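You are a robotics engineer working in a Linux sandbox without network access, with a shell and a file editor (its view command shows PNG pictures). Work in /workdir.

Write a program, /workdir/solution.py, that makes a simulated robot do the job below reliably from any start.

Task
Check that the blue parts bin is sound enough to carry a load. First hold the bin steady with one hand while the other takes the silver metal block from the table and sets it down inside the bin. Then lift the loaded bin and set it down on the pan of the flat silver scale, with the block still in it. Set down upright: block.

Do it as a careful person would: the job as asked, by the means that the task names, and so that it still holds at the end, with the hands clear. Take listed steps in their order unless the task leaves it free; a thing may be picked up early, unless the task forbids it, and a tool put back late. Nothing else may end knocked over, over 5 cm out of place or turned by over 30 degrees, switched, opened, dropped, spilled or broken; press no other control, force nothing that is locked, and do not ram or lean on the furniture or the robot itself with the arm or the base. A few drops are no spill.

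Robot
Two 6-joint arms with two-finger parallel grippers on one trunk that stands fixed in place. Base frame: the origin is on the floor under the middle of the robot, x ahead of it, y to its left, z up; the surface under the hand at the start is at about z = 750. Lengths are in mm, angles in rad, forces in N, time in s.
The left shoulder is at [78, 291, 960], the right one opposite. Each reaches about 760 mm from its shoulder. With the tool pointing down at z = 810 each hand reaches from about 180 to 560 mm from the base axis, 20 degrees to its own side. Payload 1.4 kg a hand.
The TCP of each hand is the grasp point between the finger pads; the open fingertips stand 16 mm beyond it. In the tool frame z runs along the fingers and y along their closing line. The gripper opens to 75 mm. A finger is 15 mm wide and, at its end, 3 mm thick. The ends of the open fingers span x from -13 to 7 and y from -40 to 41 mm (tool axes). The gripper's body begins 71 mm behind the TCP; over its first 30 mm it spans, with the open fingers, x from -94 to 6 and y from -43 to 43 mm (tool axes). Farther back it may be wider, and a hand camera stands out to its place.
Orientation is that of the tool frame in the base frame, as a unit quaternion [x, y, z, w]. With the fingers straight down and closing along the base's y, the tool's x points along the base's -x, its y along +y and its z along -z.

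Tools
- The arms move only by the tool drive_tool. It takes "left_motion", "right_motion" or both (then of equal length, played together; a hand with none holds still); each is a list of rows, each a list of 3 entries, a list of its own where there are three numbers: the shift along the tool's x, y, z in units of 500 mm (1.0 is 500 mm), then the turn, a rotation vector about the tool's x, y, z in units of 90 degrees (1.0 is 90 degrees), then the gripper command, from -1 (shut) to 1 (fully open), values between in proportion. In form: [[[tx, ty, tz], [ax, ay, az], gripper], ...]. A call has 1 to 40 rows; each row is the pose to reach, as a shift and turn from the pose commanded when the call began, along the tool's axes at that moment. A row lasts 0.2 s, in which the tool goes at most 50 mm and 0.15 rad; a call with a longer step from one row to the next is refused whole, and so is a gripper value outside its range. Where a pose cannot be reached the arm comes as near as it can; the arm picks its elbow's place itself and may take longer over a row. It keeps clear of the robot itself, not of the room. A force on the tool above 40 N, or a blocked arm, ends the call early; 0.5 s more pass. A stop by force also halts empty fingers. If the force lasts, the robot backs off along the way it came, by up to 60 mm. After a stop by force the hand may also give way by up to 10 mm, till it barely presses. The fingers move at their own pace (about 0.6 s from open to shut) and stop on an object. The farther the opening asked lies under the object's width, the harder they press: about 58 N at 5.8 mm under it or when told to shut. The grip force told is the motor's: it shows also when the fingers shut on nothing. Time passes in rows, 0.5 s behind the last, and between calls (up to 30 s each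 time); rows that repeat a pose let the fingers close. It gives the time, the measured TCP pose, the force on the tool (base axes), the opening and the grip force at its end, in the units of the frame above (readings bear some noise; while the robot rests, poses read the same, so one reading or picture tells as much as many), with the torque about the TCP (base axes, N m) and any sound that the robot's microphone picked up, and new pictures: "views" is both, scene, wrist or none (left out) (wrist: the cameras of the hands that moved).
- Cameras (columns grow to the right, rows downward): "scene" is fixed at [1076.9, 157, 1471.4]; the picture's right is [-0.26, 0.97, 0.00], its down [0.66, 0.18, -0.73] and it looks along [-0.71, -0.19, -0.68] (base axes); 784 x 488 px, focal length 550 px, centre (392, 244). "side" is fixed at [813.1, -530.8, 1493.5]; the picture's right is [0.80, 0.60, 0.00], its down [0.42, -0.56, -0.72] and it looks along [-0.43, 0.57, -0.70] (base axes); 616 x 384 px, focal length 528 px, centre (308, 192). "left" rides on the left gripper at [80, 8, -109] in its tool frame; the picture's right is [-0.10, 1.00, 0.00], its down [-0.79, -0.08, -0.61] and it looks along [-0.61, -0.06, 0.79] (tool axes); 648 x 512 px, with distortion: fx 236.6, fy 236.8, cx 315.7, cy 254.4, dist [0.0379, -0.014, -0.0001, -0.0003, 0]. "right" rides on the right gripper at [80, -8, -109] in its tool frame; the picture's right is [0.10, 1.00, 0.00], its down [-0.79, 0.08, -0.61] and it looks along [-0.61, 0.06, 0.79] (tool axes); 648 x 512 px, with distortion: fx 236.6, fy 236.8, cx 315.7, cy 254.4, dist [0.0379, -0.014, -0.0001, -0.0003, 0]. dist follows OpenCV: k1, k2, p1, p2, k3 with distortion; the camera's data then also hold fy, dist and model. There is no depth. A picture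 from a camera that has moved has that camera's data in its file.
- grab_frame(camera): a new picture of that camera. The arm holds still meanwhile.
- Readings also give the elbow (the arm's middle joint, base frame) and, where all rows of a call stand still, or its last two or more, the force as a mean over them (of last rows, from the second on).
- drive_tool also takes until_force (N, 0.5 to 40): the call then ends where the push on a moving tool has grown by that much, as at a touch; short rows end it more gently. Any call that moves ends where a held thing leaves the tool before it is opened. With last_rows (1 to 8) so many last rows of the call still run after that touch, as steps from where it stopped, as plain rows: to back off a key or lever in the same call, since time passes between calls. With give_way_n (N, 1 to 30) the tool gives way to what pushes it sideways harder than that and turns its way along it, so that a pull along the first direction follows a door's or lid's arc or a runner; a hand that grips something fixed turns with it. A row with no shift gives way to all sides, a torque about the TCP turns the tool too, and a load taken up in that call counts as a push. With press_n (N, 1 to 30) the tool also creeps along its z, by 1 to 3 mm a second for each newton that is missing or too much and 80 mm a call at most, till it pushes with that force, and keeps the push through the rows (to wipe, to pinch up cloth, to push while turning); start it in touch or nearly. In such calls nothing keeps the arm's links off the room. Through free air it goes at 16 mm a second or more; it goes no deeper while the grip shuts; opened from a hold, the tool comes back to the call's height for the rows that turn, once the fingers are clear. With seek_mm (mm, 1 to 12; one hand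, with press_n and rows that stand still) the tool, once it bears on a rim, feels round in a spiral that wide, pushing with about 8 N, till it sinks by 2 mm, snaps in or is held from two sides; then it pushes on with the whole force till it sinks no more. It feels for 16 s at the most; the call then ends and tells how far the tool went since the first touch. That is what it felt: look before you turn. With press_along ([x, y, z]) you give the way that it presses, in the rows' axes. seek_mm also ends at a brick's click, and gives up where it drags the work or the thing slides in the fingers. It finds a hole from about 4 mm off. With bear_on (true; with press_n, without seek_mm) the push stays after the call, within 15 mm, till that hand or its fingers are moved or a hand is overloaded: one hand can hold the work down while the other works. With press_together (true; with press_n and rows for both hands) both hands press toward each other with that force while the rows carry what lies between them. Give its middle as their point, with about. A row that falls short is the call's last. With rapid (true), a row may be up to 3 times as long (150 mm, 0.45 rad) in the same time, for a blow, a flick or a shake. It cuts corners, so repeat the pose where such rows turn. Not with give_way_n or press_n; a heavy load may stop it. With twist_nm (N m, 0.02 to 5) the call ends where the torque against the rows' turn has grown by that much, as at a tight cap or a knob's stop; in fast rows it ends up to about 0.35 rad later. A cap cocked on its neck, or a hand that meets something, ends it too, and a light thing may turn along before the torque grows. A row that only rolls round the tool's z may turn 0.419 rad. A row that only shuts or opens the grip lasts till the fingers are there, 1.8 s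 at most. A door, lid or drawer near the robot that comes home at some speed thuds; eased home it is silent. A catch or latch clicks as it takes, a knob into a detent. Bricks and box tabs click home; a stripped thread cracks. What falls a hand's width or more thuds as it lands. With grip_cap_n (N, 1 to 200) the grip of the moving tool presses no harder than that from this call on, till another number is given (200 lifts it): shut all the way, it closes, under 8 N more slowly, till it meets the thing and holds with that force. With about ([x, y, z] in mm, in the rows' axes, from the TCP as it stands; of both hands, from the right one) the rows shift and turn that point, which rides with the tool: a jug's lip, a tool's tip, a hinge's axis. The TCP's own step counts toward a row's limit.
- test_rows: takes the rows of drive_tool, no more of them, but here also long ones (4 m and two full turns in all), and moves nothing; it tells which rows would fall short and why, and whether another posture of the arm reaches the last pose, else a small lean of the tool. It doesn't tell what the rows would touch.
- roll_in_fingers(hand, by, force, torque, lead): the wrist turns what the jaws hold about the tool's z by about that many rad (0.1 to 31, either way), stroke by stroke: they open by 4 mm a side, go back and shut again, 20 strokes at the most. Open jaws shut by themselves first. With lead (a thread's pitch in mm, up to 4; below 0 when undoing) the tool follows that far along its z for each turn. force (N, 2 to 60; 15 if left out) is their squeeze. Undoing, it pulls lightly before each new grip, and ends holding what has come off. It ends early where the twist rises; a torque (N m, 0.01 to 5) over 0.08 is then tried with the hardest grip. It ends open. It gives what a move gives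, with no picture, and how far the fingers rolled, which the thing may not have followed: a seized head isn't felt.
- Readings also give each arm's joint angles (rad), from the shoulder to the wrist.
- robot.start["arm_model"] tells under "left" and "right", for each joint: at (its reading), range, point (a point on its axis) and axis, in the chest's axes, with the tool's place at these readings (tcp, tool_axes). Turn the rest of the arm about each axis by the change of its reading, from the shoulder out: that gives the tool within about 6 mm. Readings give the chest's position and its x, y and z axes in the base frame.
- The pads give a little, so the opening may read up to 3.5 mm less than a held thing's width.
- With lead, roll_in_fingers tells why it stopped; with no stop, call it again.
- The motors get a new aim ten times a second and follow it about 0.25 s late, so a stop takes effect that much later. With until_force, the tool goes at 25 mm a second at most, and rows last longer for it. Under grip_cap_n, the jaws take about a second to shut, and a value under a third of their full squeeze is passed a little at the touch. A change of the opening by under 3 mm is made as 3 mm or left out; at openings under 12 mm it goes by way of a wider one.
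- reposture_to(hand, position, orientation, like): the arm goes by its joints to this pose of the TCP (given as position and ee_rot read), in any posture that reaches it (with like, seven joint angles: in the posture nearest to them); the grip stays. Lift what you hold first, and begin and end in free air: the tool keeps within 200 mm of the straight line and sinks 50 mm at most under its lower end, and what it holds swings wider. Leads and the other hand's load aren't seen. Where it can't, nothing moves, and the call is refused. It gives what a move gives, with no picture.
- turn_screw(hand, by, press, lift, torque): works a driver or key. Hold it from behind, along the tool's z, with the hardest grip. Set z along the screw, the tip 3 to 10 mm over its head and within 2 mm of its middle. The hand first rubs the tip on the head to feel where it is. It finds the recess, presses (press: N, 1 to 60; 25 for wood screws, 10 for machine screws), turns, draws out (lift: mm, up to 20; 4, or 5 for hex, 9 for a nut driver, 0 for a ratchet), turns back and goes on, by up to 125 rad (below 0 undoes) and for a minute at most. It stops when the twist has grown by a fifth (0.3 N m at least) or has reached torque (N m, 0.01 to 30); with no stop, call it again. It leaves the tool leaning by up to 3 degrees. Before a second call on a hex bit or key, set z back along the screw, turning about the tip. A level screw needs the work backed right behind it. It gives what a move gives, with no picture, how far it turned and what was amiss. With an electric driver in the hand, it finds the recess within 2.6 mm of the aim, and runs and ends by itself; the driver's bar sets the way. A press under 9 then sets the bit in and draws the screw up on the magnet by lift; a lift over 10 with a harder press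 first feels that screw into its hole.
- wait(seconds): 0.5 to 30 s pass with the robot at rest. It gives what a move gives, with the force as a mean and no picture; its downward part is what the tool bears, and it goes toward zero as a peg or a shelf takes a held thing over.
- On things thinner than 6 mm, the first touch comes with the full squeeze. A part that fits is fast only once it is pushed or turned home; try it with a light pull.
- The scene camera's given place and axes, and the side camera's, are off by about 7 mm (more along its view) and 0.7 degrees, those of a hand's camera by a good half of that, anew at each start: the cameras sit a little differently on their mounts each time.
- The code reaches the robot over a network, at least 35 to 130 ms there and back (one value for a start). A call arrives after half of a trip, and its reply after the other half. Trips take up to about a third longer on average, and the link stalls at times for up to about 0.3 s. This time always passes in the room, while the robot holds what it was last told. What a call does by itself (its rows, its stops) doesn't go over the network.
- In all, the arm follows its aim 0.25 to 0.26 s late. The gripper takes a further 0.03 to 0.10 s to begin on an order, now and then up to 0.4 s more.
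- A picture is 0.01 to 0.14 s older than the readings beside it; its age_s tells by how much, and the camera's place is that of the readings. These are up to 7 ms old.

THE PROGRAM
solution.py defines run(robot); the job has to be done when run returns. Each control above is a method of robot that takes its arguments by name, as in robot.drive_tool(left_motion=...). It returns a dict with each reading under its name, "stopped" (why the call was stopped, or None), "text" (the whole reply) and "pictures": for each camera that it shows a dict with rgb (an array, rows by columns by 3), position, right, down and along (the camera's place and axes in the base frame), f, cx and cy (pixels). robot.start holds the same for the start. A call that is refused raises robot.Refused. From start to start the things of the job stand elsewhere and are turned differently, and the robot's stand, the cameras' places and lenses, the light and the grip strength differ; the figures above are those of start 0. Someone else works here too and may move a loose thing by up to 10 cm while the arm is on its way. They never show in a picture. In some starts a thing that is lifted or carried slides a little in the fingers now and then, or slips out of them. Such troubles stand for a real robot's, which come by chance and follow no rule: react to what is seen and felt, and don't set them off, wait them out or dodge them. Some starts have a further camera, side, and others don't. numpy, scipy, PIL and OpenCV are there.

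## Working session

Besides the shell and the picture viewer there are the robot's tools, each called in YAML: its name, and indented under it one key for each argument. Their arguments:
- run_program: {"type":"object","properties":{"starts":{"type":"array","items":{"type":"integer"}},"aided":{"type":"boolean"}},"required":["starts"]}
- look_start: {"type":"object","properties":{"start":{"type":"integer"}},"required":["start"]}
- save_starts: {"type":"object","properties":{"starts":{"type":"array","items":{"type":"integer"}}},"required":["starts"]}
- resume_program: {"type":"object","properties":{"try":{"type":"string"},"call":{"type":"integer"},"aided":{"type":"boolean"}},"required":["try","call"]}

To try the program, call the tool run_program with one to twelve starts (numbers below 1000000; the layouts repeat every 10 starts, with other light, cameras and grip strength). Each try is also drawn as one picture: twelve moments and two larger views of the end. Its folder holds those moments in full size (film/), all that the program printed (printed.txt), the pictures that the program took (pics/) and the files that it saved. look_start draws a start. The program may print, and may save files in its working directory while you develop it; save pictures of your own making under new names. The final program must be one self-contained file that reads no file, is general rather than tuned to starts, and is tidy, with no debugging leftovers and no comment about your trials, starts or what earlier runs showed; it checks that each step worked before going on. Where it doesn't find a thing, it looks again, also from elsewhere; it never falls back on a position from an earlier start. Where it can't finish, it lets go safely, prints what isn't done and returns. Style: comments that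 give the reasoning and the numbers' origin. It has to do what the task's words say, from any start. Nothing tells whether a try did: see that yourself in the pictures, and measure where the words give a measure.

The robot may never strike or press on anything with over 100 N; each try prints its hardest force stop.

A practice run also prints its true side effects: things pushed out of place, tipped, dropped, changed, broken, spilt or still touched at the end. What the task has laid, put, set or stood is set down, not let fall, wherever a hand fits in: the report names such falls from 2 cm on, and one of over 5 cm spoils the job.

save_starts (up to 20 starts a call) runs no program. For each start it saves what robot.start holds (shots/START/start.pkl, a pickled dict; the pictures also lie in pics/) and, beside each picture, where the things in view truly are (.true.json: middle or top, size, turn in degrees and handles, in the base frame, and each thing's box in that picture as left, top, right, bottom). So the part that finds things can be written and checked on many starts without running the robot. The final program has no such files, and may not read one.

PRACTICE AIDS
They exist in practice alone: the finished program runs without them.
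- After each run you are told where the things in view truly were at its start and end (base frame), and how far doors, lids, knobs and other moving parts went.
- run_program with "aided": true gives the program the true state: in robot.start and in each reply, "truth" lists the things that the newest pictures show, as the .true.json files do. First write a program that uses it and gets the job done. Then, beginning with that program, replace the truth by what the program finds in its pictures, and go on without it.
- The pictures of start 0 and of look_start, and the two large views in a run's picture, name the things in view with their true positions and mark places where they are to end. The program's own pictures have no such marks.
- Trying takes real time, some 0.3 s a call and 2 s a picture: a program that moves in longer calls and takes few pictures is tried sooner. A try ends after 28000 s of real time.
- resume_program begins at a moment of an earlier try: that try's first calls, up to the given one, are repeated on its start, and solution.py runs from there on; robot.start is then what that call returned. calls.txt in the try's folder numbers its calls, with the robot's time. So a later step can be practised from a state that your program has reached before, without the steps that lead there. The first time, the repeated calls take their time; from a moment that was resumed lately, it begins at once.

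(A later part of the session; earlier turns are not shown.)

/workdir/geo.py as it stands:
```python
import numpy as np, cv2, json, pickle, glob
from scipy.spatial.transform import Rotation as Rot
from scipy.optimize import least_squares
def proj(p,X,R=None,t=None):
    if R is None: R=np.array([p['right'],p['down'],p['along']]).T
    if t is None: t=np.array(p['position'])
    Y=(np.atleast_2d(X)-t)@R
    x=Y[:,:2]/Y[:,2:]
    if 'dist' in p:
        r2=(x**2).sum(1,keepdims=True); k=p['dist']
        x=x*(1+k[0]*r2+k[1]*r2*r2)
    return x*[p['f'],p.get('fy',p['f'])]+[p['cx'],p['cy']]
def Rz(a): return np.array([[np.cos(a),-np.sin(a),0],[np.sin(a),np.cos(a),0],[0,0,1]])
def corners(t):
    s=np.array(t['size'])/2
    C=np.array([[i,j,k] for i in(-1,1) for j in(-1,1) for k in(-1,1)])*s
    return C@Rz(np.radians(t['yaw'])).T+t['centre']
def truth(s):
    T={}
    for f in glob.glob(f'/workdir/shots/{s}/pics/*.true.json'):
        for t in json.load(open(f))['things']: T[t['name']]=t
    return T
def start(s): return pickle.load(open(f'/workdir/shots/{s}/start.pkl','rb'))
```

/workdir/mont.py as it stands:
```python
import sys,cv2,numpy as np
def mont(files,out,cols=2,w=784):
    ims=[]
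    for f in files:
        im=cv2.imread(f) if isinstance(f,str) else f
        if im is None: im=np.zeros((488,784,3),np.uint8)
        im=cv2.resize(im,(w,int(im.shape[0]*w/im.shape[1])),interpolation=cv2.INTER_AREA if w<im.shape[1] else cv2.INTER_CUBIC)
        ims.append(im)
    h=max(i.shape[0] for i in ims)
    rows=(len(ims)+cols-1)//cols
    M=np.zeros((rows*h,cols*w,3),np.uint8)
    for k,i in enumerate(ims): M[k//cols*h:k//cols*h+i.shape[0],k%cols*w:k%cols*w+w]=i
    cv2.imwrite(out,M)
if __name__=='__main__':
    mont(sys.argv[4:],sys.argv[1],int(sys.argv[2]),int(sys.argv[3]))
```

```bash
cd /workdir; cat runs/006_start0/log.txt; echo; cut -c1-170 runs/006_start2/log.txt
```

```text
0 0s see_bin 1.92 (501 -35 813 y-103 t0) [491 -40 812 y-103 t0] sc si le[5,-1,-2,1,-4,1] ri[-6,-5,-1,-3,2,0]
0 0s see_scale 2.00 (687 148 768 y-135 t0) [677 143 768 y-135 t0] sc si le
0 0s see_block 1.59 (279 -112 787 y-37 t0) [273 -114 787 y56 t0] sc si le[7,-1,-1,0,-4,0] ri[8,1,2,-2,0,0]
5 15s see_bin 1.67 (498 -37 813 y-103 t0) [491 -40 812 y-103 t0] sc si le[6,-2,1,-2,-3,2]
9 19s see_bin 1.75 (499 -36 813 y-103 t0) [491 -40 812 y-103 t0] sc si le[6,-2,4,-2,-3,2]
11 26s take bin left open 2.9 grip [-73.6 -20.9 101.5] 58
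14 26s see_bin 1.80 (500 -38 813 y-104 t0) [492 -42 814 y-104 t1] sc si ri[8,-3,0,-2,-1,2]
18 30s see_block 1.40 (282 -112 787 y-35 t0) [273 -114 787 y56 t0] sc si ri[11,4,2,-1,-2,1]
22 33s see_block 0.73 (281 -114 787 y-34 t0) [273 -114 787 y56 t0] ri[12,4,0,-1,-2,1]
25 40s take block right open 35.7 grip [-0.4 -1.3 22.7] 35
28 44s watch_block 0.63 (280 -114 937 y-35 t1) [270 -115 936 y56 t1] grip [ 0.  -1.9 21.5] 34
30 49s watch_block 0.73 (544 -46 940 y-30 t1) [533 -43 938 y61 t1] grip [-0.1 -1.1 21. ] 35
34 56s set_down (542 -49 792 y-29 t0) held (544 -46 795 y-29 t1) F [1.7, 1.1, 3.9]
39 61s see_bin 0.84 (500 -38 813 y-104 t0) [492 -42 813 y-104 t1] sc si
39 61s see_scale 1.46 (687 147 768 y-135 t0) [677 143 768 y-135 t0] sc si
39 61s see_block 1.50 (543 -43 792 y-119 t0) [535 -46 792 y62 t1] sc si ri[11,10,-2,-3,-2,1]
50 79s watch_bin 0.89 (502 -36 849 y-104 t2) [494 -40 849 y-105 t3] blk [537 -44 828 y62 t3]
50 79s see_scale 1.43 (687 147 768 y-135 t0) [677 143 768 y-135 t0] sc si
57 86s watch_bin 0.90 (551 8 865 y-89 t1) [541 4 863 y-90 t1] blk [584 11 843 y77 t1]
57 86s see_scale 1.16 (686 147 768 y-135 t0) [677 143 768 y-135 t0] sc si
62 91s watch_bin 0.87 (594 53 858 y-74 t0) [585 49 857 y-75 t0] blk [625 66 836 y91 t0]
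62 91s see_scale 0.86 (686 147 768 y-135 t0) [677 143 768 y-135 t0] sc si
68 96s watch_bin 0.83 (645 97 864 y-60 t1) [636 94 860 y-60 t0] blk [670 121 839 y107 t0]
68 96s see_scale 0.00 None [677 143 768 y-135 t0] 
72 99s watch_bin 0.79 (688 134 856 y-46 t2) [680 130 854 y-45 t1] blk [706 165 832 y121 t1]
72 99s see_scale 0.88 (716 149 768 y-48 t0) [677 143 768 y-135 t0] si ri
78 106s watch_bin 0.91 (698 145 860 y-67 t4) [690 141 858 y-67 t3] blk [727 164 836 y99 t3]
78 106s see_scale 0.00 None [677 143 768 y-135 t0] 
84 114s watch_bin 0.86 (717 149 863 y-97 t3) [708 145 860 y-97 t2] blk [751 146 839 y69 t2]
84 114s see_scale 0.66 (660 170 768 y44 t0) [677 143 768 y-135 t0] ri
89 120s watch_bin 0.83 (686 160 859 y-68 t1) [678 158 855 y-68 t2] blk [715 181 834 y98 t2]
89 120s see_scale 0.51 (658 167 768 y44 t0) [677 143 768 y-135 t0] ri
95 127s watch_bin 0.86 (662 170 861 y-39 t2) [654 166 860 y-38 t1] blk [676 203 840 y128 t1]
95 127s see_scale 0.88 (692 137 768 y-134 t0) [677 143 768 y-135 t0] si ri
100 132s watch_bin 0.81 (699 116 859 y-54 t1) [690 112 857 y-54 t2] blk [721 143 836 y113 t2]
100 132s see_scale 0.59 (690 134 768 y-130 t0) [677 143 768 y-135 t0] ri
104 134s watch_bin 0.83 (697 117 850 y-54 t1) [688 113 847 y-53 t2] blk [718 144 826 y113 t2]
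106 140s set_down (696 113 768 y-54 t0) held (697 114 767 y-54 t0) F [-1.6, 1.7, 1.7]
113 148s see_bin 1.57 (694 116 830 y-54 t0) [686 112 830 y-54 t0] sc si le[1,3,0,0,-1,2]
113 148s see_scale 0.83 (681 140 768 y-134 t0) [677 143 768 y-135 t0] le ri
113 148s see_block 1.25 (727 147 809 y-68 t0) [718 142 809 y112 t0] sc si ri[10,10,-2,-3,-2,1]
## Done: the bin stands on the scale's pan with the block upright in it.

0 0s see_bin 1.40 (557 -22 812 y28 t0) [557 -27 812 y28 t0] sc si ri[-8,-3,4,1,0,1]
0 0s see_scale 1.54 (712 114 768 y-135 t0) [713 107 768 y-135 t0] sc si
0 0s see_block 1.87 (473 -170 787 y-10 t0) [474 -175 787 y-11 t0] sc si le[-4,3,3,2,0,0] ri[-7,-3,4,2,0,1]
5 15s see_bin 0.99 (557 -22 813 y28 t0) [557 -27 812 y28 t0] sc le[-4,4,-8,1,1,1]
9 18s see_bin 0.68 (550 -8 813 y28 t0) [557 -27 812 y28 t0] sc
13 27s take bin left open 2.9 grip [72.2 30.  97.6] 58
16 27s see_bin 1.02 (551 -8 813 y27 t0) [558 -26 813 y27 t0] sc ri[-9,2,2,1,-1,2]
20 32s see_block 1.37 (473 -170 787 y-10 t0) [474 -175 787 y-11 t0] sc si ri[-9,-2,0,0,0,1]
24 34s see_block 1.40 (473 -170 787 y-11 t0) [474 -175 787 y-11 t0] sc si ri[-9,0,0,0,0,2]
28 41s take block right open 35.8 grip [ 0.3  0.9 23.1] 35
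  STOP stopped in row 8 (right hand): the held thing left the tool; the commanded pose is now the measured one
## Trouble: it slipped out of the right hand.
34 48s see_bin 0.87 (550 -8 813 y27 t0) [558 -26 813 y28 t0] sc ri[-9,3,0,1,-1,2]
34 48s see_scale 1.60 (712 113 768 y-135 t0) [713 107 768 y-135 t0] sc si
34 48s see_block 1.25 (491 -173 787 y-15 t0) [493 -179 787 y-14 t0] sc si ri[-7,0,1,1,-2,1]
38 56s see_block 1.35 (491 -173 787 y-15 t0) [493 -179 787 y-14 t0] sc si ri[-2,0,1,1,-2,0]
42 58s see_block 1.31 (491 -173 787 y-15 t0) [493 -179 787 y-14 t0] sc si ri[0,1,1,1,-2,0]
46 66s take block right open 35.8 grip [-1.8  0.1 21.5] 35
50 72s watch_block 0.76 (487 -171 936 y-16 t1) [489 -178 934 y-14 t2] grip [ 3.6 -1.4 22.1] 35
53 78s watch_block 0.73 (573 -44 935 y-62 t11) [569 -56 929 y-60 t3] grip [ 4.5 -9.5 23.2] 46
## Trouble: the block has slid too far in the fingers.
61 99s set_down (491 -173 787 y-15 t0) held (494 -171 798 y-15 t1) F [-6.2, -0.7, 7.3]
67 106s see_bin 0.99 (550 -7 813 y27 t0) [557 -26 812 y28 t0] sc ri[-7,-2,4,1,-1,2]
67 106s see_scale 1.59 (711 113 768 y-135 t0) [713 107 768 y-135 t0] sc si
67 106s see_block 1.09 (497 -161 787 y-15 t0) [499 -167 787 y-16 t0] sc si ri[-5,-4,3,1,-2,1]
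71 114s see_block 1.16 (497 -162 787 y-14 t0) [499 -167 787 y-16 t0] sc si ri[0,-2,3,1,-1,1]
75 117s see_block 1.05 (497 -161 787 y-15 t0) [499 -167 787 y-16 t0] sc ri[1,-2,2,1,-1,1]
78 124s take block right open 35.8 grip [ 1.3  0.8 25.5] 45
81 128s watch_block 0.75 (495 -162 936 y-15 t1) [496 -167 933 y-15 t1] grip [ 3.6 -0.1 23.4] 45
84 132s watch_block 0.70 (419 -189 938 y-0 t1) [423 -192 936 y0 t1] grip [ 4.1 -0.8 23.8] 46
88 139s set_down (420 -190 788 y0 t0) held (419 -189 788 y-0 t0) F [-4.5, -0.1, 5.9]
93 145s see_bin 1.08 (556 -20 813 y27 t0) [557 -26 812 y28 t0] sc ri[2,-5,1,2,-1,0]
93 145s see_scale 1.59 (711 113 768 y-135 t0) [713 107 768 y-135 t0] sc si
93 145s see_block 1.48 (420 -187 787 y-1 t0) [423 -193 787 y-1 t0] sc si ri[2,-3,3,2,-1,0]
97 151s see_block 1.41 (421 -188 787 y-2 t0) [423 -193 787 y-1 t0] sc si ri[1,-2,4,2,-1,0]
101 153s see_block 0.90 (420 -187 787 y-2 t0) [423 -193 787 y-1 t0] si ri[2,-2,4,1,-1,0]
104 159s take block right open 35.8 grip [-1.3 -0.6 21.5] 35
  STOP stopped in row 8 (right hand): the held thing left the tool; the commanded pose is now the measured one
## Trouble: it slipped out of the right hand.
110 166s see_bin 1.08 (549 -8 813 y27 t0) [557 -26 812 y28 t0] sc ri[-5,1,3,2,-1,2]
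110 166s see_scale 1.59 (711 113 768 y-135 t0) [713 107 768 y-135 t0] sc si
110 166s see_block 1.79 (418 -221 768 y-10 t90) [421 -226 768 y-10 t90] sc si ri[-5,-2,3,1,-1,1]
114 174s see_block 1.64 (418 -221 768 y-10 t90) [421 -226 768 y-10 t90] sc si ri[0,-1,4,1,-2,1]
118 177s see_block 1.06 (417 -220 768 y-10 t90) [421 -226 768 y-10 t90] si ri[1,-2,3,1,-2,0]
121 183s take block right open 35.8 grip [-0.1  2.7 12.7] 45
124 186s watch_block 0.50 (413 -220 816 y-13 t78) [415 -226 819 y-10 t89] grip [ 3.8  4.2 14.3] 34
127 196s watch_block 0.76 (394 -225 818 y41 t9) [389 -213 820 y40 t14] grip [ 4.7  8.8 18.1] 25
131 202s set_down (390 -220 788 y40 t0) held (391 -219 787 y40 t1) F [-2.7, -1.1, 6.1]
136 206s see_bin 0.66 (548 -7 813 y27 t0) [557 -25 812 y28 t0] sc
136 206s see_scale 1.59 (710 113 768 y-135 t0) [713 107 768 y-135 t0] sc si
136 206s see_block 0.67 (607 -295 768 y50 t90) [375 -196 787 y40 t0] sc si
140 219s see_block 0.68 (607 -294 768 y49 t90) [375 -196 787 y40 t0] sc si
## Trouble: the right hand does not see the block.
145 225s see_bin 1.19 (556 -21 813 y27 t0) [557 -25 812 y28 t0] sc ri[-8,-5,2,1,-2,1]
145 225s see_scale 1.58 (711 113 768 y-135 t0) [713 107 768 y-135 t0] sc si
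145 225s see_block 1.35 (372 -191 787 y41 t0) [375 -196 787 y40 t0] sc si ri[-7,-4,3,1,-2,1]
149 235s see_block 1.43 (373 -191 787 y41 t0) [375 -196 787 y40 t0] sc si ri[-14,2,0,1,1,1]
153 238s see_block 0.68 (372 -195 787 y41 t0) [375 -196 787 y40 t0] ri[-13,3,0,0,1,1]
157 245s take block right open 35.8 grip [-1.1  0.8 22.4] 35
  STOP stopped in row 8 (right hand): the held thing left the tool; the commanded pose is now the measured one
## Trouble: it slipped out of the right hand.
163 254s see_bin 0.93 (549 -8 813 y27 t0) [557 -25 812 y28 t0] sc ri[-13,5,0,1,-1,1]
163 254s see_scale 1.60 (711 113 768 y-135 t0) [713 107 768 y-135 t0] sc si
163 254s see_block 1.53 (422 -173 768 y-74 t90) [426 -178 768 y-104 t90] sc si ri[-11,2,1,0,-2,0]
167 261s see_block 1.65 (422 -173 768 y-74 t90) [426 -178 768 y-104 t90] sc si ri[-10,0,0,0,-1,0]
171 264s see_block 0.87 (385 -113 768 y-72 t90) [388 -119 768 y111 t90] sc si
## Trouble: the block is not where it was.
176 269s see_bin 1.08 (548 -7 813 y27 t0) [557 -25 812 y28 t0] sc ri[-14,4,0,1,-2,1]
176 269s see_scale 1.59 (710 113 768 y-135 t0) [713 107 768 y-135 t0] sc si
176 269s see_block 1.60 (384 -113 768 y-73 t90) [388 -119 768 y111 t90] sc si ri[-12,2,1,1,-2,0]
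180 277s see_block 1.68 (385 -112 768 y-73 t90) [388 -119 768 y111 t90] sc si ri[-11,-1,1,0,0,1]
184 280s see_block 1.22 (384 -113 768 y-73 t90) [388 -119 768 y111 t90] sc si ri[-11,-1,0,-1,0,1]
187 286s take block right open 35.8 grip [-0.6  4.1 11.6] 45
190 289s watch_block 0.60 (380 -111 821 y-75 t88) [386 -116 818 y-170 t91] grip [2.9 1.4 7.7] 43
194 305s watch_block 0.59 (365 -133 820 y60 t7) [379 -132 819 y-30 t173] grip [3.8 8.8 8.6] 50
197 310s set_down (360 -130 788 y60 t0) held (363 -128 788 y60 t2) F [-1.7, 2.6, 4.4]
202 314s see_bin 0.68 (547 -7 813 y27 t0) [557 -25 813 y28 t0] sc
202 314s see_scale 1.59 (710 114 768 y-135 t0) [713 107 768 y-135 t0] sc si
202 314s see_block 0.90 (371 -122 787 y-27 t0) [376 -126 788 y-30 t178] sc ri[-5,8,3,0,1,2]
206 324s see_block 1.45 (372 -121 787 y-28 t0) [376 -126 788 y-30 t178] sc si ri[-3,2,3,0,-1,2]
210 328s see_block 1.05 (373 -120 787 y-28 t0) [376 -126 788 y-30 t178] si ri[-2,-1,2,0,0,1]
213 334s take block right open 35.8 grip [-0.1  0.1 23. ] 35
  STOP stopped in row 12 (right hand): the held thing left the tool; the commanded pose is now the measured one
  SND ['heard: thud']
## Trouble: it slipped out of the right hand.
218 340s see_bin 1.05 (555 -20 813 y27 t0) [557 -25 812 y28 t0] sc ri[-7,-3,4,1,-1,1]
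218 340s see_scale 1.59 (710 114 768 y-135 t0) [713 107 768 y-135 t0] sc si
218 340s see_block 1.58 (305 -139 768 y-45 t90) [309 -145 768 y-45 t90] sc si ri[-7,-2,5,1,-1,1]
222 347s see_block 1.79 (305 -139 768 y-45 t90) [309 -145 768 y-45 t90] sc si ri[-6,-2,5,1,0,1]
226 351s see_block 1.11 (304 -138 768 y-45 t90) [309 -145 768 y-45 t90] si ri[-7,-2,2,0,0,1]
229 358s take block right open 35.8 grip [ 0.4  3.4 12.2] 45
232 361s watch_block 0.65 (298 -139 820 y-46 t89) [302 -144 817 y-45 t91] grip [ 3.7  1.  11.4] 44
236 375s watch_block 0.70 (335 -97 823 y-160 t2) [338 -98 831 y-161 t177] grip [ 5.7  2.2 12.7] 43
239 380s set_down (330 -100 788 y-160 t0) held (333 -101 780 y-160 t1) F [-3.6, -0.7, 2.4]
244 384s see_bin 0.68 (548 -7 813 y27 t0) [557 -25 812 y28 t0] sc
244 384s see_scale 1.60 (709 114 768 y-135 t0) [713 107 768 y-135 t0] sc si
244 384s see_block 0.71 (608 -296 768 y51 t90) [338 -103 787 y-160 t180] sc si
248 394s see_block 0.87 (610 -296 768 y51 t90) [338 -103 787 y-160 t180] sc si ri[-23,6,-7,-1,0,0]
252 397s see_block 0.55 (642 -349 768 y-40 t90) [338 -103 787 y-160 t180] ri[-23,5,-11,0,-2,0]
## Trouble: the block is not where it was.
257 405s see_bin 0.95 (554 -19 813 y27 t0) [557 -25 812 y28 t0] sc ri[-21,3,-5,1,-3,-1]
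257 405s see_scale 1.52 (710 114 768 y-135 t0) [713 107 768 y-135 t0] sc si
257 405s see_block 1.31 (333 -96 787 y18 t0) [338 -103 787 y-160 t180] sc si ri[-19,1,-1,1,-3,-1]
261 414s see_block 1.28 (332 -96 787 y19 t0) [338 -103 787 y-160 t180] sc si ri[-6,2,-1,3,-2,-3]
265 417s see_block 0.73 (331 -97 787 y20 t0) [338 -103 787 y-160 t180] si ri[-2,3,1,2,-2,-3]
269 424s take block right open 36.0 grip [-0.8  0.4 22.7] 35
272 429s watch_block 0.71 (327 -97 937 y18 t2) [335 -104 937 y-156 t177] grip [ 4.5 -1.9 24.9] 33
274 437s watch_block 0.78 (569 -59 939 y-61 t2) [568 -72 937 y124 t178] grip [ 4.3 -1.1 24.5] 31
277 443s set_down (575 -58 792 y-63 t0) held (577 -58 794 y-63 t0) F [2.2, 0.5, 2.6]
282 449s see_bin 0.71 (547 -6 813 y27 t0) [557 -25 812 y28 t0] sc ri[-7,9,-3,2,0,0]
282 449s see_scale 1.58 (709 114 768 y-135 t0) [713 107 768 y-135 t0] sc si
282 449s see_block 1.32 (569 -66 792 y31 t0) [574 -74 791 y121 t180] sc si ri[-6,0,1,0,0,1]
292 465s watch_bin 0.88 (555 -15 852 y28 t2) [559 -23 851 y28 t1] blk [577 -72 829 y121 t179]
292 465s see_scale 1.59 (709 116 768 y-135 t0) [713 107 768 y-135 t0] sc si
297 471s watch_bin 0.85 (597 30 860 y60 t1) [602 23 861 y60 t2] blk [641 -9 838 y153 t178]
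297 471s see_scale 1.04 (709 116 768 y-135 t0) [713 107 768 y-135 t0] sc si
301 475s watch_bin 0.78 (657 63 860 y88 t2) [662 55 862 y88 t2] blk [712 46 840 y-179 t178]
301 475s see_scale 0.63 (708 116 768 y-135 t0) [713 107 768 y-135 t0] si
306 482s watch_bin 0.75 (714 98 859 y124 t0) [718 89 860 y125 t1] blk [764 112 840 y-142 t179]
306 482s see_scale 0.89 (708 116 768 y-135 t0) [713 107 768 y-135 t0] si ri
312 486s watch_bin 0.78 (708 101 849 y124 t0) [711 92 849 y125 t1] blk [757 115 828 y-142 t179]
314 492s set_down (708 99 768 y124 t0) held (703 96 763 y125 t2) F [-6.4, 5.1, -1.4]
321 502s see_bin 1.26 (704 96 830 y126 t0) [708 88 830 y126 t0] sc si le[-11,11,-3,0,0,0]
321 502s see_scale 0.56 (695 132 768 y-135 t0) [713 107 768 y-135 t0] le
321 502s see_block 1.16 (750 120 809 y127 t0) [754 112 809 y-141 t180] sc si
## Done: the bin stands on the scale's pan with the block upright in it.
```

```bash
cd /workdir && wc -l src/*.py devwrap.py dev.py && cat src/a_head.py src/b_arm_model.py
```

```text
  124 src/a_head.py
  141 src/b_arm_model.py
  203 src/c_plan.py
  389 src/d_vision.py
  134 src/e_motion.py
  406 src/f_job.py
   52 devwrap.py
   36 dev.py
 1485 total
"""Load test of the blue parts bin.

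One hand grips a side wall of the bin and holds it while the other stands the
metal block inside. The holding hand then carries the bin to the scale.

Units are mm and rad, in the robot's base frame. A pose is a pair (place, axes):
a point and a rotation matrix whose columns are the thing's own x, y and z.
The frames of bin and scale have their origin under their middle, the block's
is in its middle; the bin's low front and the scale's display lie towards -y.
"""
import itertools
from collections import namedtuple
from copy import copy
from types import SimpleNamespace

import cv2
import numpy as np
from scipy.ndimage import map_coordinates, maximum_filter
from scipy.spatial.distance import cdist
from scipy.spatial.transform import Rotation

DEG = np.pi / 180
UP = np.array([0.0, 0.0, 1.0])
OTHER = {"left": "right", "right": "left"}
TABLE_Z, FULL_OPENING = 750.0, 75.0  # from the robot's description

# Sizes of the things, measured in pictures.
BIN_TOP = np.array([74.5, 117.0])   # half width and length, outside, at the rim
BIN_FOOT = np.array([71.0, 112.5])  # the same at the foot: the walls taper
BIN_HEIGHT, BIN_FRONT_HEIGHT = 125.0, 68.0
BIN_WALL, BIN_FLOOR = 3.0, 4.0      # thicknesses
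BIN_POST = 11.0                     # strip of full height on each side of the low front
BIN_LEDGE = 10.0                    # stacking ledge inside the back wall
BLOCK = np.array([18.0, 18.0, 37.5])  # half sizes
SCALE = np.array([85.0, 110.0])       # half sizes
SCALE_HEIGHT, SCALE_CORNER = 18.0, 20.0
PAN = np.array([0.0, 17.5, SCALE_HEIGHT])  # middle of the plate beyond the display
TARE, TARE_RADIUS = np.array([55.0, -86.0, SCALE_HEIGHT]), 9.0


class Trouble(Exception):
    """A step did not work; the job looks again and goes on from what it sees."""


# ---------------------------------------------------------------- geometry

def turn(vector):
    """Rotation matrix (or matrices) of rotation vector(s)."""
    vector = np.asarray(vector, float)
    return Rotation.from_rotvec(vector.reshape(-1, 3)).as_matrix().reshape(vector.shape + (3,))


def turn_vector(axes):
    return Rotation.from_matrix(axes).as_rotvec()


def yawed(angle):
    return turn(np.multiply.outer(angle, UP))


def standing(x, y, yaw, z=TABLE_Z):
    return np.array([x, y, z], float), yawed(yaw)


def yaw_of(pose):
    return np.arctan2(pose[1][1, 0], pose[1][0, 0])


def lean_of(pose):
    """Angle between the thing's z and the vertical."""
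    return np.arccos(np.clip(pose[1][2, 2], -1, 1))


def to_world(pose, points):
    return points @ pose[1].T + pose[0]


def to_local(pose, points):
    return (points - pose[0]) @ pose[1]


def compose(outer, inner):
    return to_world(outer, inner[0]), outer[1] @ inner[1]


def inverse(pose):
    return -pose[0] @ pose[1], pose[1].T


def shifted(pose, by):
    return pose[0] + by, pose[1]


def at_height(pose, z):
    return np.r_[pose[0][:2], z], pose[1]


def gap(a, b):
    """Distance and angle between two poses."""
    return np.linalg.norm(a[0] - b[0]), np.linalg.norm(turn_vector(a[1].T @ b[1]))


def between(a, b, shares):
    """Poses (as arrays) at these shares of the straight way from a to b."""
    shares = np.asarray(shares, float)[:, None]
    return a[0] + shares * (b[0] - a[0]), a[1] @ turn(shares * turn_vector(a[1].T @ b[1]))


def tool_axes(heading, tilt):
    """Fingers down with the camera looking along heading, then tipped forward by tilt."""
    return yawed(heading) @ turn(np.multiply.outer(tilt, [0.0, -1.0, 0.0])) @ np.diag([-1.0, 1.0, -1.0])


def box_distance(points, middle, half):
    """Signed distance from an axis-parallel box."""
    q = np.abs(points - middle) - half
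    outside = np.maximum(q, 0)
    return np.sqrt(np.einsum("...i,...i", outside, outside)) + np.minimum(q.max(-1), 0)


def combinations(*choices):
    """One array per argument, together holding every combination."""
    return [grid.ravel() for grid in np.meshgrid(*choices, indexing="ij")]


# ---------------------------------------------------------------- reach and clearance

# Link sizes and joint ranges as robot.start["arm_model"] tells them. The arm is a
# swivel, three parallel hinges (shoulder, elbow, wrist), a wrist yaw and a roll.
SWIVEL = {"left": np.array([60.0, 300.0, 960.0]), "right": np.array([60.0, -300.0, 960.0])}
SHOULDER_OUT, UPPER_ARM, FOREARM, WRIST_LINK = 20.0, 264.0, 252.3, 74.1
YAW_POINT = np.array([-44.0, 0.0, -166.0])  # where yaw and roll axes cross, tool frame
ELBOW_ZERO, ELBOW_MAX, WRIST_MAX, ROLL_MAX = 0.24, 3.05, 1.53, 2.05
# The plate that carries both arms, and the mast on it (middle, half sizes), from pictures.
TRUNK_BOXES = [([30, 0, 860], [105, 420, 35]), ([0, 0, 1200], [35, 35, 350])]


def posture(hand, places, axes):
    """Inverse kinematics for arrays of tool poses.

    Gives the slack to the nearest limit (in mm; a joint's slack counts 2 mm a
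    degree; below zero is out of reach) and balls (centres, radii) along the arm.
    """
    crossing = places + axes @ YAW_POINT
    out = (crossing - SWIVEL[hand]) * [1, 1, 0]
    out /= np.linalg.norm(out, axis=1, keepdims=True)
    along = axes[:, :, 2]
    pitch = np.arctan2((along * out).sum(1), along[:, 2]) % (2 * np.pi)  # from straight up
    wrist_yaw = np.arcsin(np.clip((along * np.cross(UP, out)).sum(1), -1, 1))

    def direction(angle):
        return np.sin(angle)[:, None] * out + np.cos(angle)[:, None] * UP

    shoulder = SWIVEL[hand] + SHOULDER_OUT * out
    wrist = crossing - WRIST_LINK * direction(pitch)
    ahead, above = ((wrist - shoulder) * out).sum(1), (wrist - shoulder)[:, 2]
    span = np.hypot(ahead, above)
    bend = np.arccos(np.clip((span**2 - UPPER_ARM**2 - FOREARM**2) / (2 * UPPER_ARM * FOREARM), -1, 1))
    raised = np.arctan2(ahead, above) - np.arctan2(FOREARM * np.sin(bend), UPPER_ARM + FOREARM * np.cos(bend))
    elbow = shoulder + UPPER_ARM * direction(raised)
    front, facing = direction(pitch - np.pi / 2), -axes[:, :, 0]
    roll = np.arctan2((np.cross(front, facing) * along).sum(1), (front * facing).sum(1))
    joints = np.min([ELBOW_MAX - ELBOW_ZERO - bend, WRIST_MAX - np.abs(pitch - raised - bend - ELBOW_ZERO),
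                     WRIST_MAX - np.abs(wrist_yaw), ROLL_MAX - np.abs(roll)], axis=0)
    slack = np.minimum(UPPER_ARM + FOREARM - span, 2 * joints / DEG)

    links = [shoulder + share * (elbow - shoulder) for share in np.linspace(0, 1, 6)]
    links += [elbow + share * (wrist - elbow) for share in np.linspace(0, 1, 7)[1:]]
    links += [crossing, crossing + 35 * front, crossing + 65 * front]  # the yaw motor stands out in front
    return slack, (np.stack(links, axis=1), np.full(len(links), 40.0))


def hand_balls(opening):
    """Balls (centres in the tool frame, radii) that fill fingers, body and camera."""
    balls = []
    # A finger is a wedge: 3 mm thick and 15 wide at the tip, 22 thick and 100 wide at its root.
    for z, front, count in ((14, -7, 2), (-2, -21, 2), (-22, -38, 3), (-42, -58, 3), (-61, -86, 5)):
        radius = np.interp(z, [-70, 16], [11, 1.5])
        for x in np.linspace(front, 7 - radius, count):
            balls += [(x, side * (opening / 2 + radius), z, radius) for side in (-1, 1)]
    balls += [(x, y, -85, 16) for x in np.linspace(-80, -8, 4) for y in (-29, 0, 29)]
    balls += [(-44, 0, z, 32) for z in (-115, -140)] + [(-82, 0, -108, 16)]
    balls += [(x, 0, -121, 12) for x in (0, 20, 40, 60)] + [(89, 0, -120, 22)]
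    balls = np.array(balls, float)
    return balls[:, :3], balls[:, 3]


def arm_balls(hand, places, axes, opening):
    """The balls of hand and arm in the base frame, for arrays of tool poses."""
    links, link_radii = posture(hand, places, axes)[1]
    centres, radii = hand_balls(opening)
    centres = places[:, None] + centres @ axes.transpose(0, 2, 1)
    return np.concatenate([centres, links], axis=1), np.r_[radii, link_radii]


def balls_at(hand, tool, opening):
    centres, radii = arm_balls(hand, tool[0][None], tool[1][None], opening)
    return centres[0], radii


def bin_distance(pose, points):
    """Distance of points from the bin's walls."""
    q = to_local(pose, points)
    q[..., 0] = np.abs(q[..., 0])  # the two sides are alike
    (w, l), h = BIN_TOP - BIN_WALL, BIN_HEIGHT / 2
    boxes = [([w, 0, h], [BIN_WALL, l + BIN_WALL, h]),
             ([0, l - BIN_LEDGE / 2, h], [w, BIN_LEDGE / 2 + BIN_WALL, h]),
             ([0, -l, BIN_FRONT_HEIGHT / 2], [w, BIN_WALL, BIN_FRONT_HEIGHT / 2]),
             ([w - BIN_POST / 2, -l, h], [BIN_POST / 2, BIN_WALL, h])]
    return np.min([box_distance(q, *box) for box in boxes], axis=0)


class Room:
    """What a hand has to keep clear of: table, trunk and, where given, bin, block and the other arm."""

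    AMPLE = 30.0  # more clearance than this is not worked out

    def __init__(self, bin_pose=None, block=None, other_arm=None):
        # Each obstacle is a box around it (middle, half sizes) and its distance function.
        self.obstacles = [(*box, lambda q, box=box: box_distance(q, *box)) for box in TRUNK_BOXES]
        if bin_pose is not None:
            half = np.r_[BIN_TOP, BIN_HEIGHT / 2]
            self.obstacles.append((to_world(bin_pose, half * UP), np.abs(bin_pose[1]) @ half,
                                   lambda q: bin_distance(bin_pose, q)))
        if block is not None:
            self.obstacles.append((block[0], np.abs(block[1]) @ BLOCK,
                                   lambda q: box_distance(to_local(block, q), 0, BLOCK)))
        if other_arm is not None:
            centres, radii = other_arm
            radii = radii + 15  # both arms are off by some mm, and the robot keeps a margin of its own
            low, high = (centres - radii[:, None]).min(0), (centres + radii[:, None]).max(0)
            self.obstacles.append(((low + high) / 2, (high - low) / 2, lambda q: (cdist(q, centres) - radii).min(1)))

    def check(self, hand, places, axes, opening):
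        """Slack to the arm's limits and clearance, for arrays of tool poses."""
        centres, radii = arm_balls(hand, places, axes, opening)
        gaps = centres[..., 2] - TABLE_Z + 8  # fingertips may work close to the table
        for middle, half, distance in self.obstacles:
            near = (np.abs(centres - middle) - half).max(-1) < radii + self.AMPLE
            gaps[near] = np.minimum(gaps[near], distance(centres[near]))
        return posture(hand, places, axes)[0], np.minimum((gaps - radii).min(1), self.AMPLE)

    def check_lift(self, hand, places, axes, opening, rise):
        """The worst slack and clearance on a vertical way of this length above each pose."""
        slack = np.minimum(posture(hand, places, axes)[0], posture(hand, places + rise * UP, axes)[0])
        clearance = np.full(len(slack), self.AMPLE)
        for share in (0, 0.25, 0.5, 1):
            alive = (slack > 0) & (clearance > 0)
            if alive.any():
                found = self.check(hand, places[alive] + share * rise * UP, axes[alive], opening)[1]
                clearance[alive] = np.minimum(clearance[alive], found)
        return slack, clearance

    def check_way(self, hand, poses, opening):
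        """The worst slack and clearance on straight lines through these poses."""
        legs = [between(a, b, np.linspace(0, 1, 9)[1:]) for a, b in zip(poses, poses[1:])]
        slack, clearance = self.check(hand, *map(np.concatenate, zip(*legs)), opening)
        return slack.min(), clearance.min()


def shortfall(value, enough, least):
    """Cost of a margin: none from enough on, 1 at the least allowed, infinite below it."""
    cost = np.clip((enough - value) / (enough - least), 0, 1) ** 2
    return np.where(value >= least, cost, np.inf)
```

```bash
cd /workdir && cat src/c_plan.py
```

```text
# ---------------------------------------------------------------- planning

WALL_OPENING = 44.0   # fingers this far apart go over the wall: 20 mm spare a side
WALL_DEPTH = 24.0     # TCP under the rim; deeper, the leaning hand's body would meet the rim
WALL_RISE = 65.0      # from here above the grip the fingertips are 30 mm clear of the rim
CARRY_HEIGHT = 48.0   # bin's foot over the table: 27 mm over the tare button
BLOCK_OPENING = 66.0  # 15 mm spare a side
LOOSE_OPENING = 52.0  # to let go of the block between the bin's walls
BLOCK_DEPTH = 14.0    # TCP under the block's top: the whole pads bear, the body stays over the rim
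OVER_RIM = 24.0       # the carried block's foot passes this high over the rim
BLOCK_RISE = BIN_HEIGHT + OVER_RIM
REGRIP_COST = 8.0     # of a hold that will not do for carrying as well
CAMERA = np.array([80.0, 0.0, -109.0])  # on the hand, tool frame
# A free hand waits here, out of the other's way, with its camera on bin and scale.
PARK = {hand: (np.array([330.0, side * 310.0, 1010.0]), tool_axes(-side * 0.7, 0.7))
        for hand, side in (("left", 1), ("right", -1))}


def by_cost(cost, poses, most=None):
    """(cost, pose) of those among arrays of poses that are possible, best first."""
    return [(cost[k], (poses[0][k], poses[1][k])) for k in np.argsort(cost)[:most] if np.isfinite(cost[k])]


def tare_clearance(scale, places, axes):
    """Gap between the tare button and the foot of the bin, for arrays of bin poses."""
    button = ((to_world(scale, TARE) - places)[:, None] @ axes)[:, 0, :2]
    return box_distance(button, 0, BIN_FOOT) - TARE_RADIUS


def plan_goal(hand, grip, bin_pose, scale):
    """Cost and pose of the best place on the pan for a bin held at grip (tool pose in the bin's frame).

    The bin is longer than the pan, and would cover the tare button in most headings;
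    so it is turned, and shifted off the pan's middle as little as the button and the reach allow.
    """
    shifts = np.arange(-42.0, 43.0, 6.0)
    dx, dy, swing = combinations(shifts, shifts, np.arange(-120, 121, 7.5) * DEG)
    places = to_world(scale, PAN + np.c_[dx, dy, 0 * dx])
    axes = yawed(yaw_of(bin_pose) + swing)
    cost = (np.hypot(dx, dy) / 25) ** 2 + 3 * shortfall(tare_clearance(scale, places, axes), 32, 17) + 0.2 * swing**2
    keep = np.isfinite(cost)
    places, axes, cost = places[keep], axes[keep], cost[keep]
    tool = places + axes @ grip[0], axes @ grip[1]
    # The loaded arm sags, so its command has to reach higher than the tool gets.
    slack = np.minimum(posture(hand, *tool)[0], posture(hand, tool[0] + 45 * UP, tool[1])[0])
    cost = cost + 3 * shortfall(slack, 35, 8)
    best = cost.argmin()
    return cost[best], (places[best], axes[best])


def plan_grips(hand, bin_pose, block):
    """Grips on the bin's side walls, as (cost, tool pose in the bin's frame), best first.

    The hand leans in the plane of the wall: the scale is beyond the reach of one that points down.
    """
    side, way, back, tilt = combinations([-1, 1], [-1, 1], [-30.0, 0.0, 18.0, 30.0, 42.0, 60.0],
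                                         np.array([0, 20, 35, 45, 52, 58, 64]) * DEG)
    wall = np.interp(BIN_HEIGHT - WALL_DEPTH, [0, BIN_HEIGHT], [BIN_FOOT[0], BIN_TOP[0]]) - BIN_WALL / 2
    places = np.c_[side * wall, -way * back, np.full(len(side), BIN_HEIGHT - WALL_DEPTH)]
    axes = tool_axes(way * np.pi / 2, tilt)
    room = Room(bin_pose, block, balls_at(OTHER[hand], PARK[OTHER[hand]], FULL_OPENING))
    slack, clearance = room.check_lift(hand, to_world(bin_pose, places), bin_pose[1] @ axes, WALL_OPENING, WALL_RISE)
    # The inner finger must not shut on the post or the ledge at the wall's end; its back is 7 mm from the TCP.
    end = BIN_TOP[1] - BIN_WALL - BIN_LEDGE * (way < 0) - back - WALL_DEPTH * np.tan(tilt) - 7 / np.cos(tilt)
    # Away from the middle the load twists the wall between the pads.
    cost = 2 * shortfall(slack, 35, 8) + 2 * shortfall(clearance, 12, 3) + 2 * shortfall(end, 32, 16) + (back / 45) ** 2
    return by_cost(cost + 0.5 * tilt**2, (places, axes))


def plan_carries(bin_pose, block, scale):
    """Grips of both hands, as (cost, hand, grip, cost of carrying to the pan by it)."""
    return [(cost, hand, grip, plan_goal(hand, grip, bin_pose, scale)[0])
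            for hand in OTHER for cost, grip in plan_grips(hand, bin_pose, block)]


def plan_picks(hand, block, room):
    """Grips on the block, as (cost, tool pose in the block's frame), best first.

    A lying block is taken near its +z end by a hand that leans, so that it can be stood up.
    """
    standing_up = lean_of(block) < np.pi / 4
    tilts = [-15, 0, 15, 25, 35, 45] if standing_up else [-90, -75, -52, -45, 55, 60, 65, 75, 90]
    quarter, tilt = combinations(np.arange(4), np.array(tilts) * DEG)
    places = np.tile([0, 0, BLOCK[2] - BLOCK_DEPTH if standing_up else 12], (len(tilt), 1))
    axes = tool_axes(quarter * np.pi / 2, tilt)
    if not standing_up:
        places = places + 4 * block[1][2]  # a little over its middle, to keep the fingertips off the ground
    slack, clearance = room.check_lift(hand, to_world(block, places), block[1] @ axes, BLOCK_OPENING, BLOCK_RISE)
    lean = np.arccos(np.clip(-(block[1] @ axes)[:, 2, 2], -1, 1))
    return by_cost(2 * shortfall(slack, 35, 8) + 4 * shortfall(clearance, 25, 4) + lean**2, (places, axes))


def spot_costs(hand, hold, places, axes, room):
    """What it costs to set the block down at arrays of poses; hold is the tool's pose in the block's frame."""
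    slack, clearance = room.check_lift(hand, places + axes @ hold[0], axes @ hold[1], LOOSE_OPENING, BLOCK_RISE)
    return 2 * shortfall(slack, 35, 8) + 4 * shortfall(clearance, 25, 7)


def plan_spots(hand, hold, bin_pose, grip, room):
    """Upright block poses in the bin, as (cost, pose), best first."""
    x, y, yaw = combinations(np.arange(-24.0, 25.0, 12.0), np.arange(-66.0, 67.0, 22.0), np.arange(0, 360, 15) * DEG)
    places, axes = to_world(bin_pose, np.c_[x, y, np.full(len(x), BIN_FLOOR + BLOCK[2])]), bin_pose[1] @ yawed(yaw)
    # In line with the carrying hand and near to it, the block twists that grip least.
    twist = ((y - grip[0][1]) / 90) ** 2 + ((x - grip[0][0]) / 200) ** 2
    walls = shortfall(bin_distance(bin_pose, places) - np.hypot(*BLOCK[:2]), 28, 12)
    return by_cost(spot_costs(hand, hold, places, axes, room) + 2 * walls + twist, (places, axes), 12)


def block_way(block, spot, bin_pose):
    """The block's poses on its way: straight up, across, and over the spot. It rises over the rim only near the bin."""
    track = to_local(bin_pose, between(block, spot, np.linspace(0, 1, 12))[0])
    rise = BLOCK_RISE if box_distance(track[:, :2], 0, BIN_TOP).min() < 65 else OVER_RIM + 10
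    return [at_height(pose, TABLE_Z + rise + BLOCK[2]) for pose in (block, spot)]


def plan_transfer(hand, block, bin_pose, room, spots_for):
    """Cost, hold and spot of the best way for this hand to take the block to one of spots_for(hold)."""
    best = np.inf, None, None
    for pick_cost, hold in plan_picks(hand, block, room):
        if pick_cost >= best[0]:
            break
        for spot_cost, spot in spots_for(hold):
            if pick_cost + spot_cost >= best[0]:
                break
            if min(room.check_way(hand, [compose(p, hold) for p in block_way(block, spot, bin_pose)], 2 * BLOCK[0])) > 5:
                best = pick_cost + spot_cost, hold, spot
    return best


def plan_loading(hand, block, bin_pose, grip, room):
    return plan_transfer(hand, block, bin_pose, room, lambda hold: plan_spots(hand, hold, bin_pose, grip, room))


def plan_hold(bin_pose, block, scale):
    """Which hand holds the bin, and by which grip, so that the other can load the standing block meanwhile."""
    options = sorted(((cost + min(carry, REGRIP_COST), hand, grip) for cost, hand, grip, carry
                      in plan_carries(bin_pose, block, scale)), key=lambda option: option[0])
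    able = {hand: bool(plan_picks(OTHER[hand], block, Room(bin_pose))) for hand in OTHER}
    best = np.inf, None, None
    for cost, hand, grip in options:
        if cost + 1.5 >= best[0]:  # loading seldom costs less, so the rest cannot win
            break
        if able[hand]:
            room = Room(bin_pose, other_arm=balls_at(hand, compose(bin_pose, grip), BIN_WALL))
            cost += plan_loading(OTHER[hand], block, bin_pose, grip, room)[0]
            if cost < best[0]:
                best = cost, hand, grip
    return best


def plan_clearing(hand, block, bin_pose, room, bare):
    """Cost, block pose, hold and spot for taking the block to one of the bare places of the table.

    It is stood up there if the grip allows; out of the bin, a lying one can only be laid down again.
    """
    near = np.linalg.norm(bare - block[0][:2], axis=1)
    roomy = box_distance(to_local(bin_pose, np.c_[bare, 0 * near])[:, :2], 0, BIN_TOP)
    handy = np.abs(np.linalg.norm(bare - SWIVEL[hand][:2], axis=1) - 340)  # the middle of the arm's reach
    place_cost = (near / 150) ** 2 + 3 * shortfall(roomy, 130, 70) + (handy / 80) ** 2
    index, yaw = combinations(np.argsort(place_cost)[:14], np.arange(0, 360, 20) * DEG)

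    def spots_for(block, hold):
        spots = []
        for extra, height, axes in ((0, BLOCK[2], yawed(yaw)), (20, BLOCK[0], yawed(yaw) @ block[1])):
            if not extra or lean_of(block) > np.pi / 4:
                places = np.c_[bare[index], np.full(len(index), TABLE_Z + height)]
                # A block that is laid down should point at the shoulder, the way the hand leans best.
                out = (places - SWIVEL[hand]) * [1, 1, 0]
                askew = np.linalg.norm(np.cross(axes[:, :, 2], out), axis=1) / np.linalg.norm(out, axis=1)
                cost = extra * (1 + askew / 4) + place_cost[index] + spot_costs(hand, hold, places, axes, room)
                spots += by_cost(cost, (places, axes), 12)
        return spots

    best = np.inf, None, None, None
    for way in [block] + [(block[0], block[1] @ turn([np.pi, 0, 0]))] * int(lean_of(block) > np.pi / 4):
        cost, hold, spot = plan_transfer(hand, way, bin_pose, room, lambda hold: spots_for(way, hold))
        if cost < best[0]:
            best = cost, way, hold, spot
    return best


def plan_look(hand, tool, target, rise, room, opening):
    """A tool pose this much higher, with a free way down, whose camera has target clear of the fingers."""
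    behind = tool[1][:, 0] * [1, 1, 0] / np.linalg.norm(tool[1][:2, 0])
    options = []
    for back, upright in itertools.product((-30, 0, 30, 60), (-0.25, 0, 0.25, 0.5)):
        pose = tool[0] + rise * UP + back * behind, tool[1] @ turn([0, upright, 0])
        x, _, z = to_local(pose, target) - CAMERA
        slack, clearance = room.check_way(hand, [tool, pose], opening)
        # The picture shows from -0.16 rad off the tool's z; the fingertips come in at 0.57.
        cost = ((np.arctan2(-x, z) - 0.25) / 0.3) ** 2 + max(0, 25 - slack) / 5 + max(0, 20 - clearance) / 3
        options.append((cost + (220 * upright / rise) ** 2 + (back / rise) ** 2 / 4, pose))
    return min(options, key=lambda option: option[0])[1]


def plan_route(hand, start, goal, room, opening):
    """Tool poses by which an empty hand gets to goal: directly, else higher up, else by way of its parking pose."""
    high = [at_height(pose, max(pose[0][2], PARK[hand][0][2])) for pose in (start, goal)]
    routes = [[goal], [high[0], goal], [high[1], goal], [*high, goal], [PARK[hand], goal], [high[0], PARK[hand], high[1], goal]]
    margins = [min(*room.check_way(hand, [start] + route, opening), 20) - len(route) for route in routes]
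    return routes[int(np.argmax(margins))] if max(margins) > -5 else None
```

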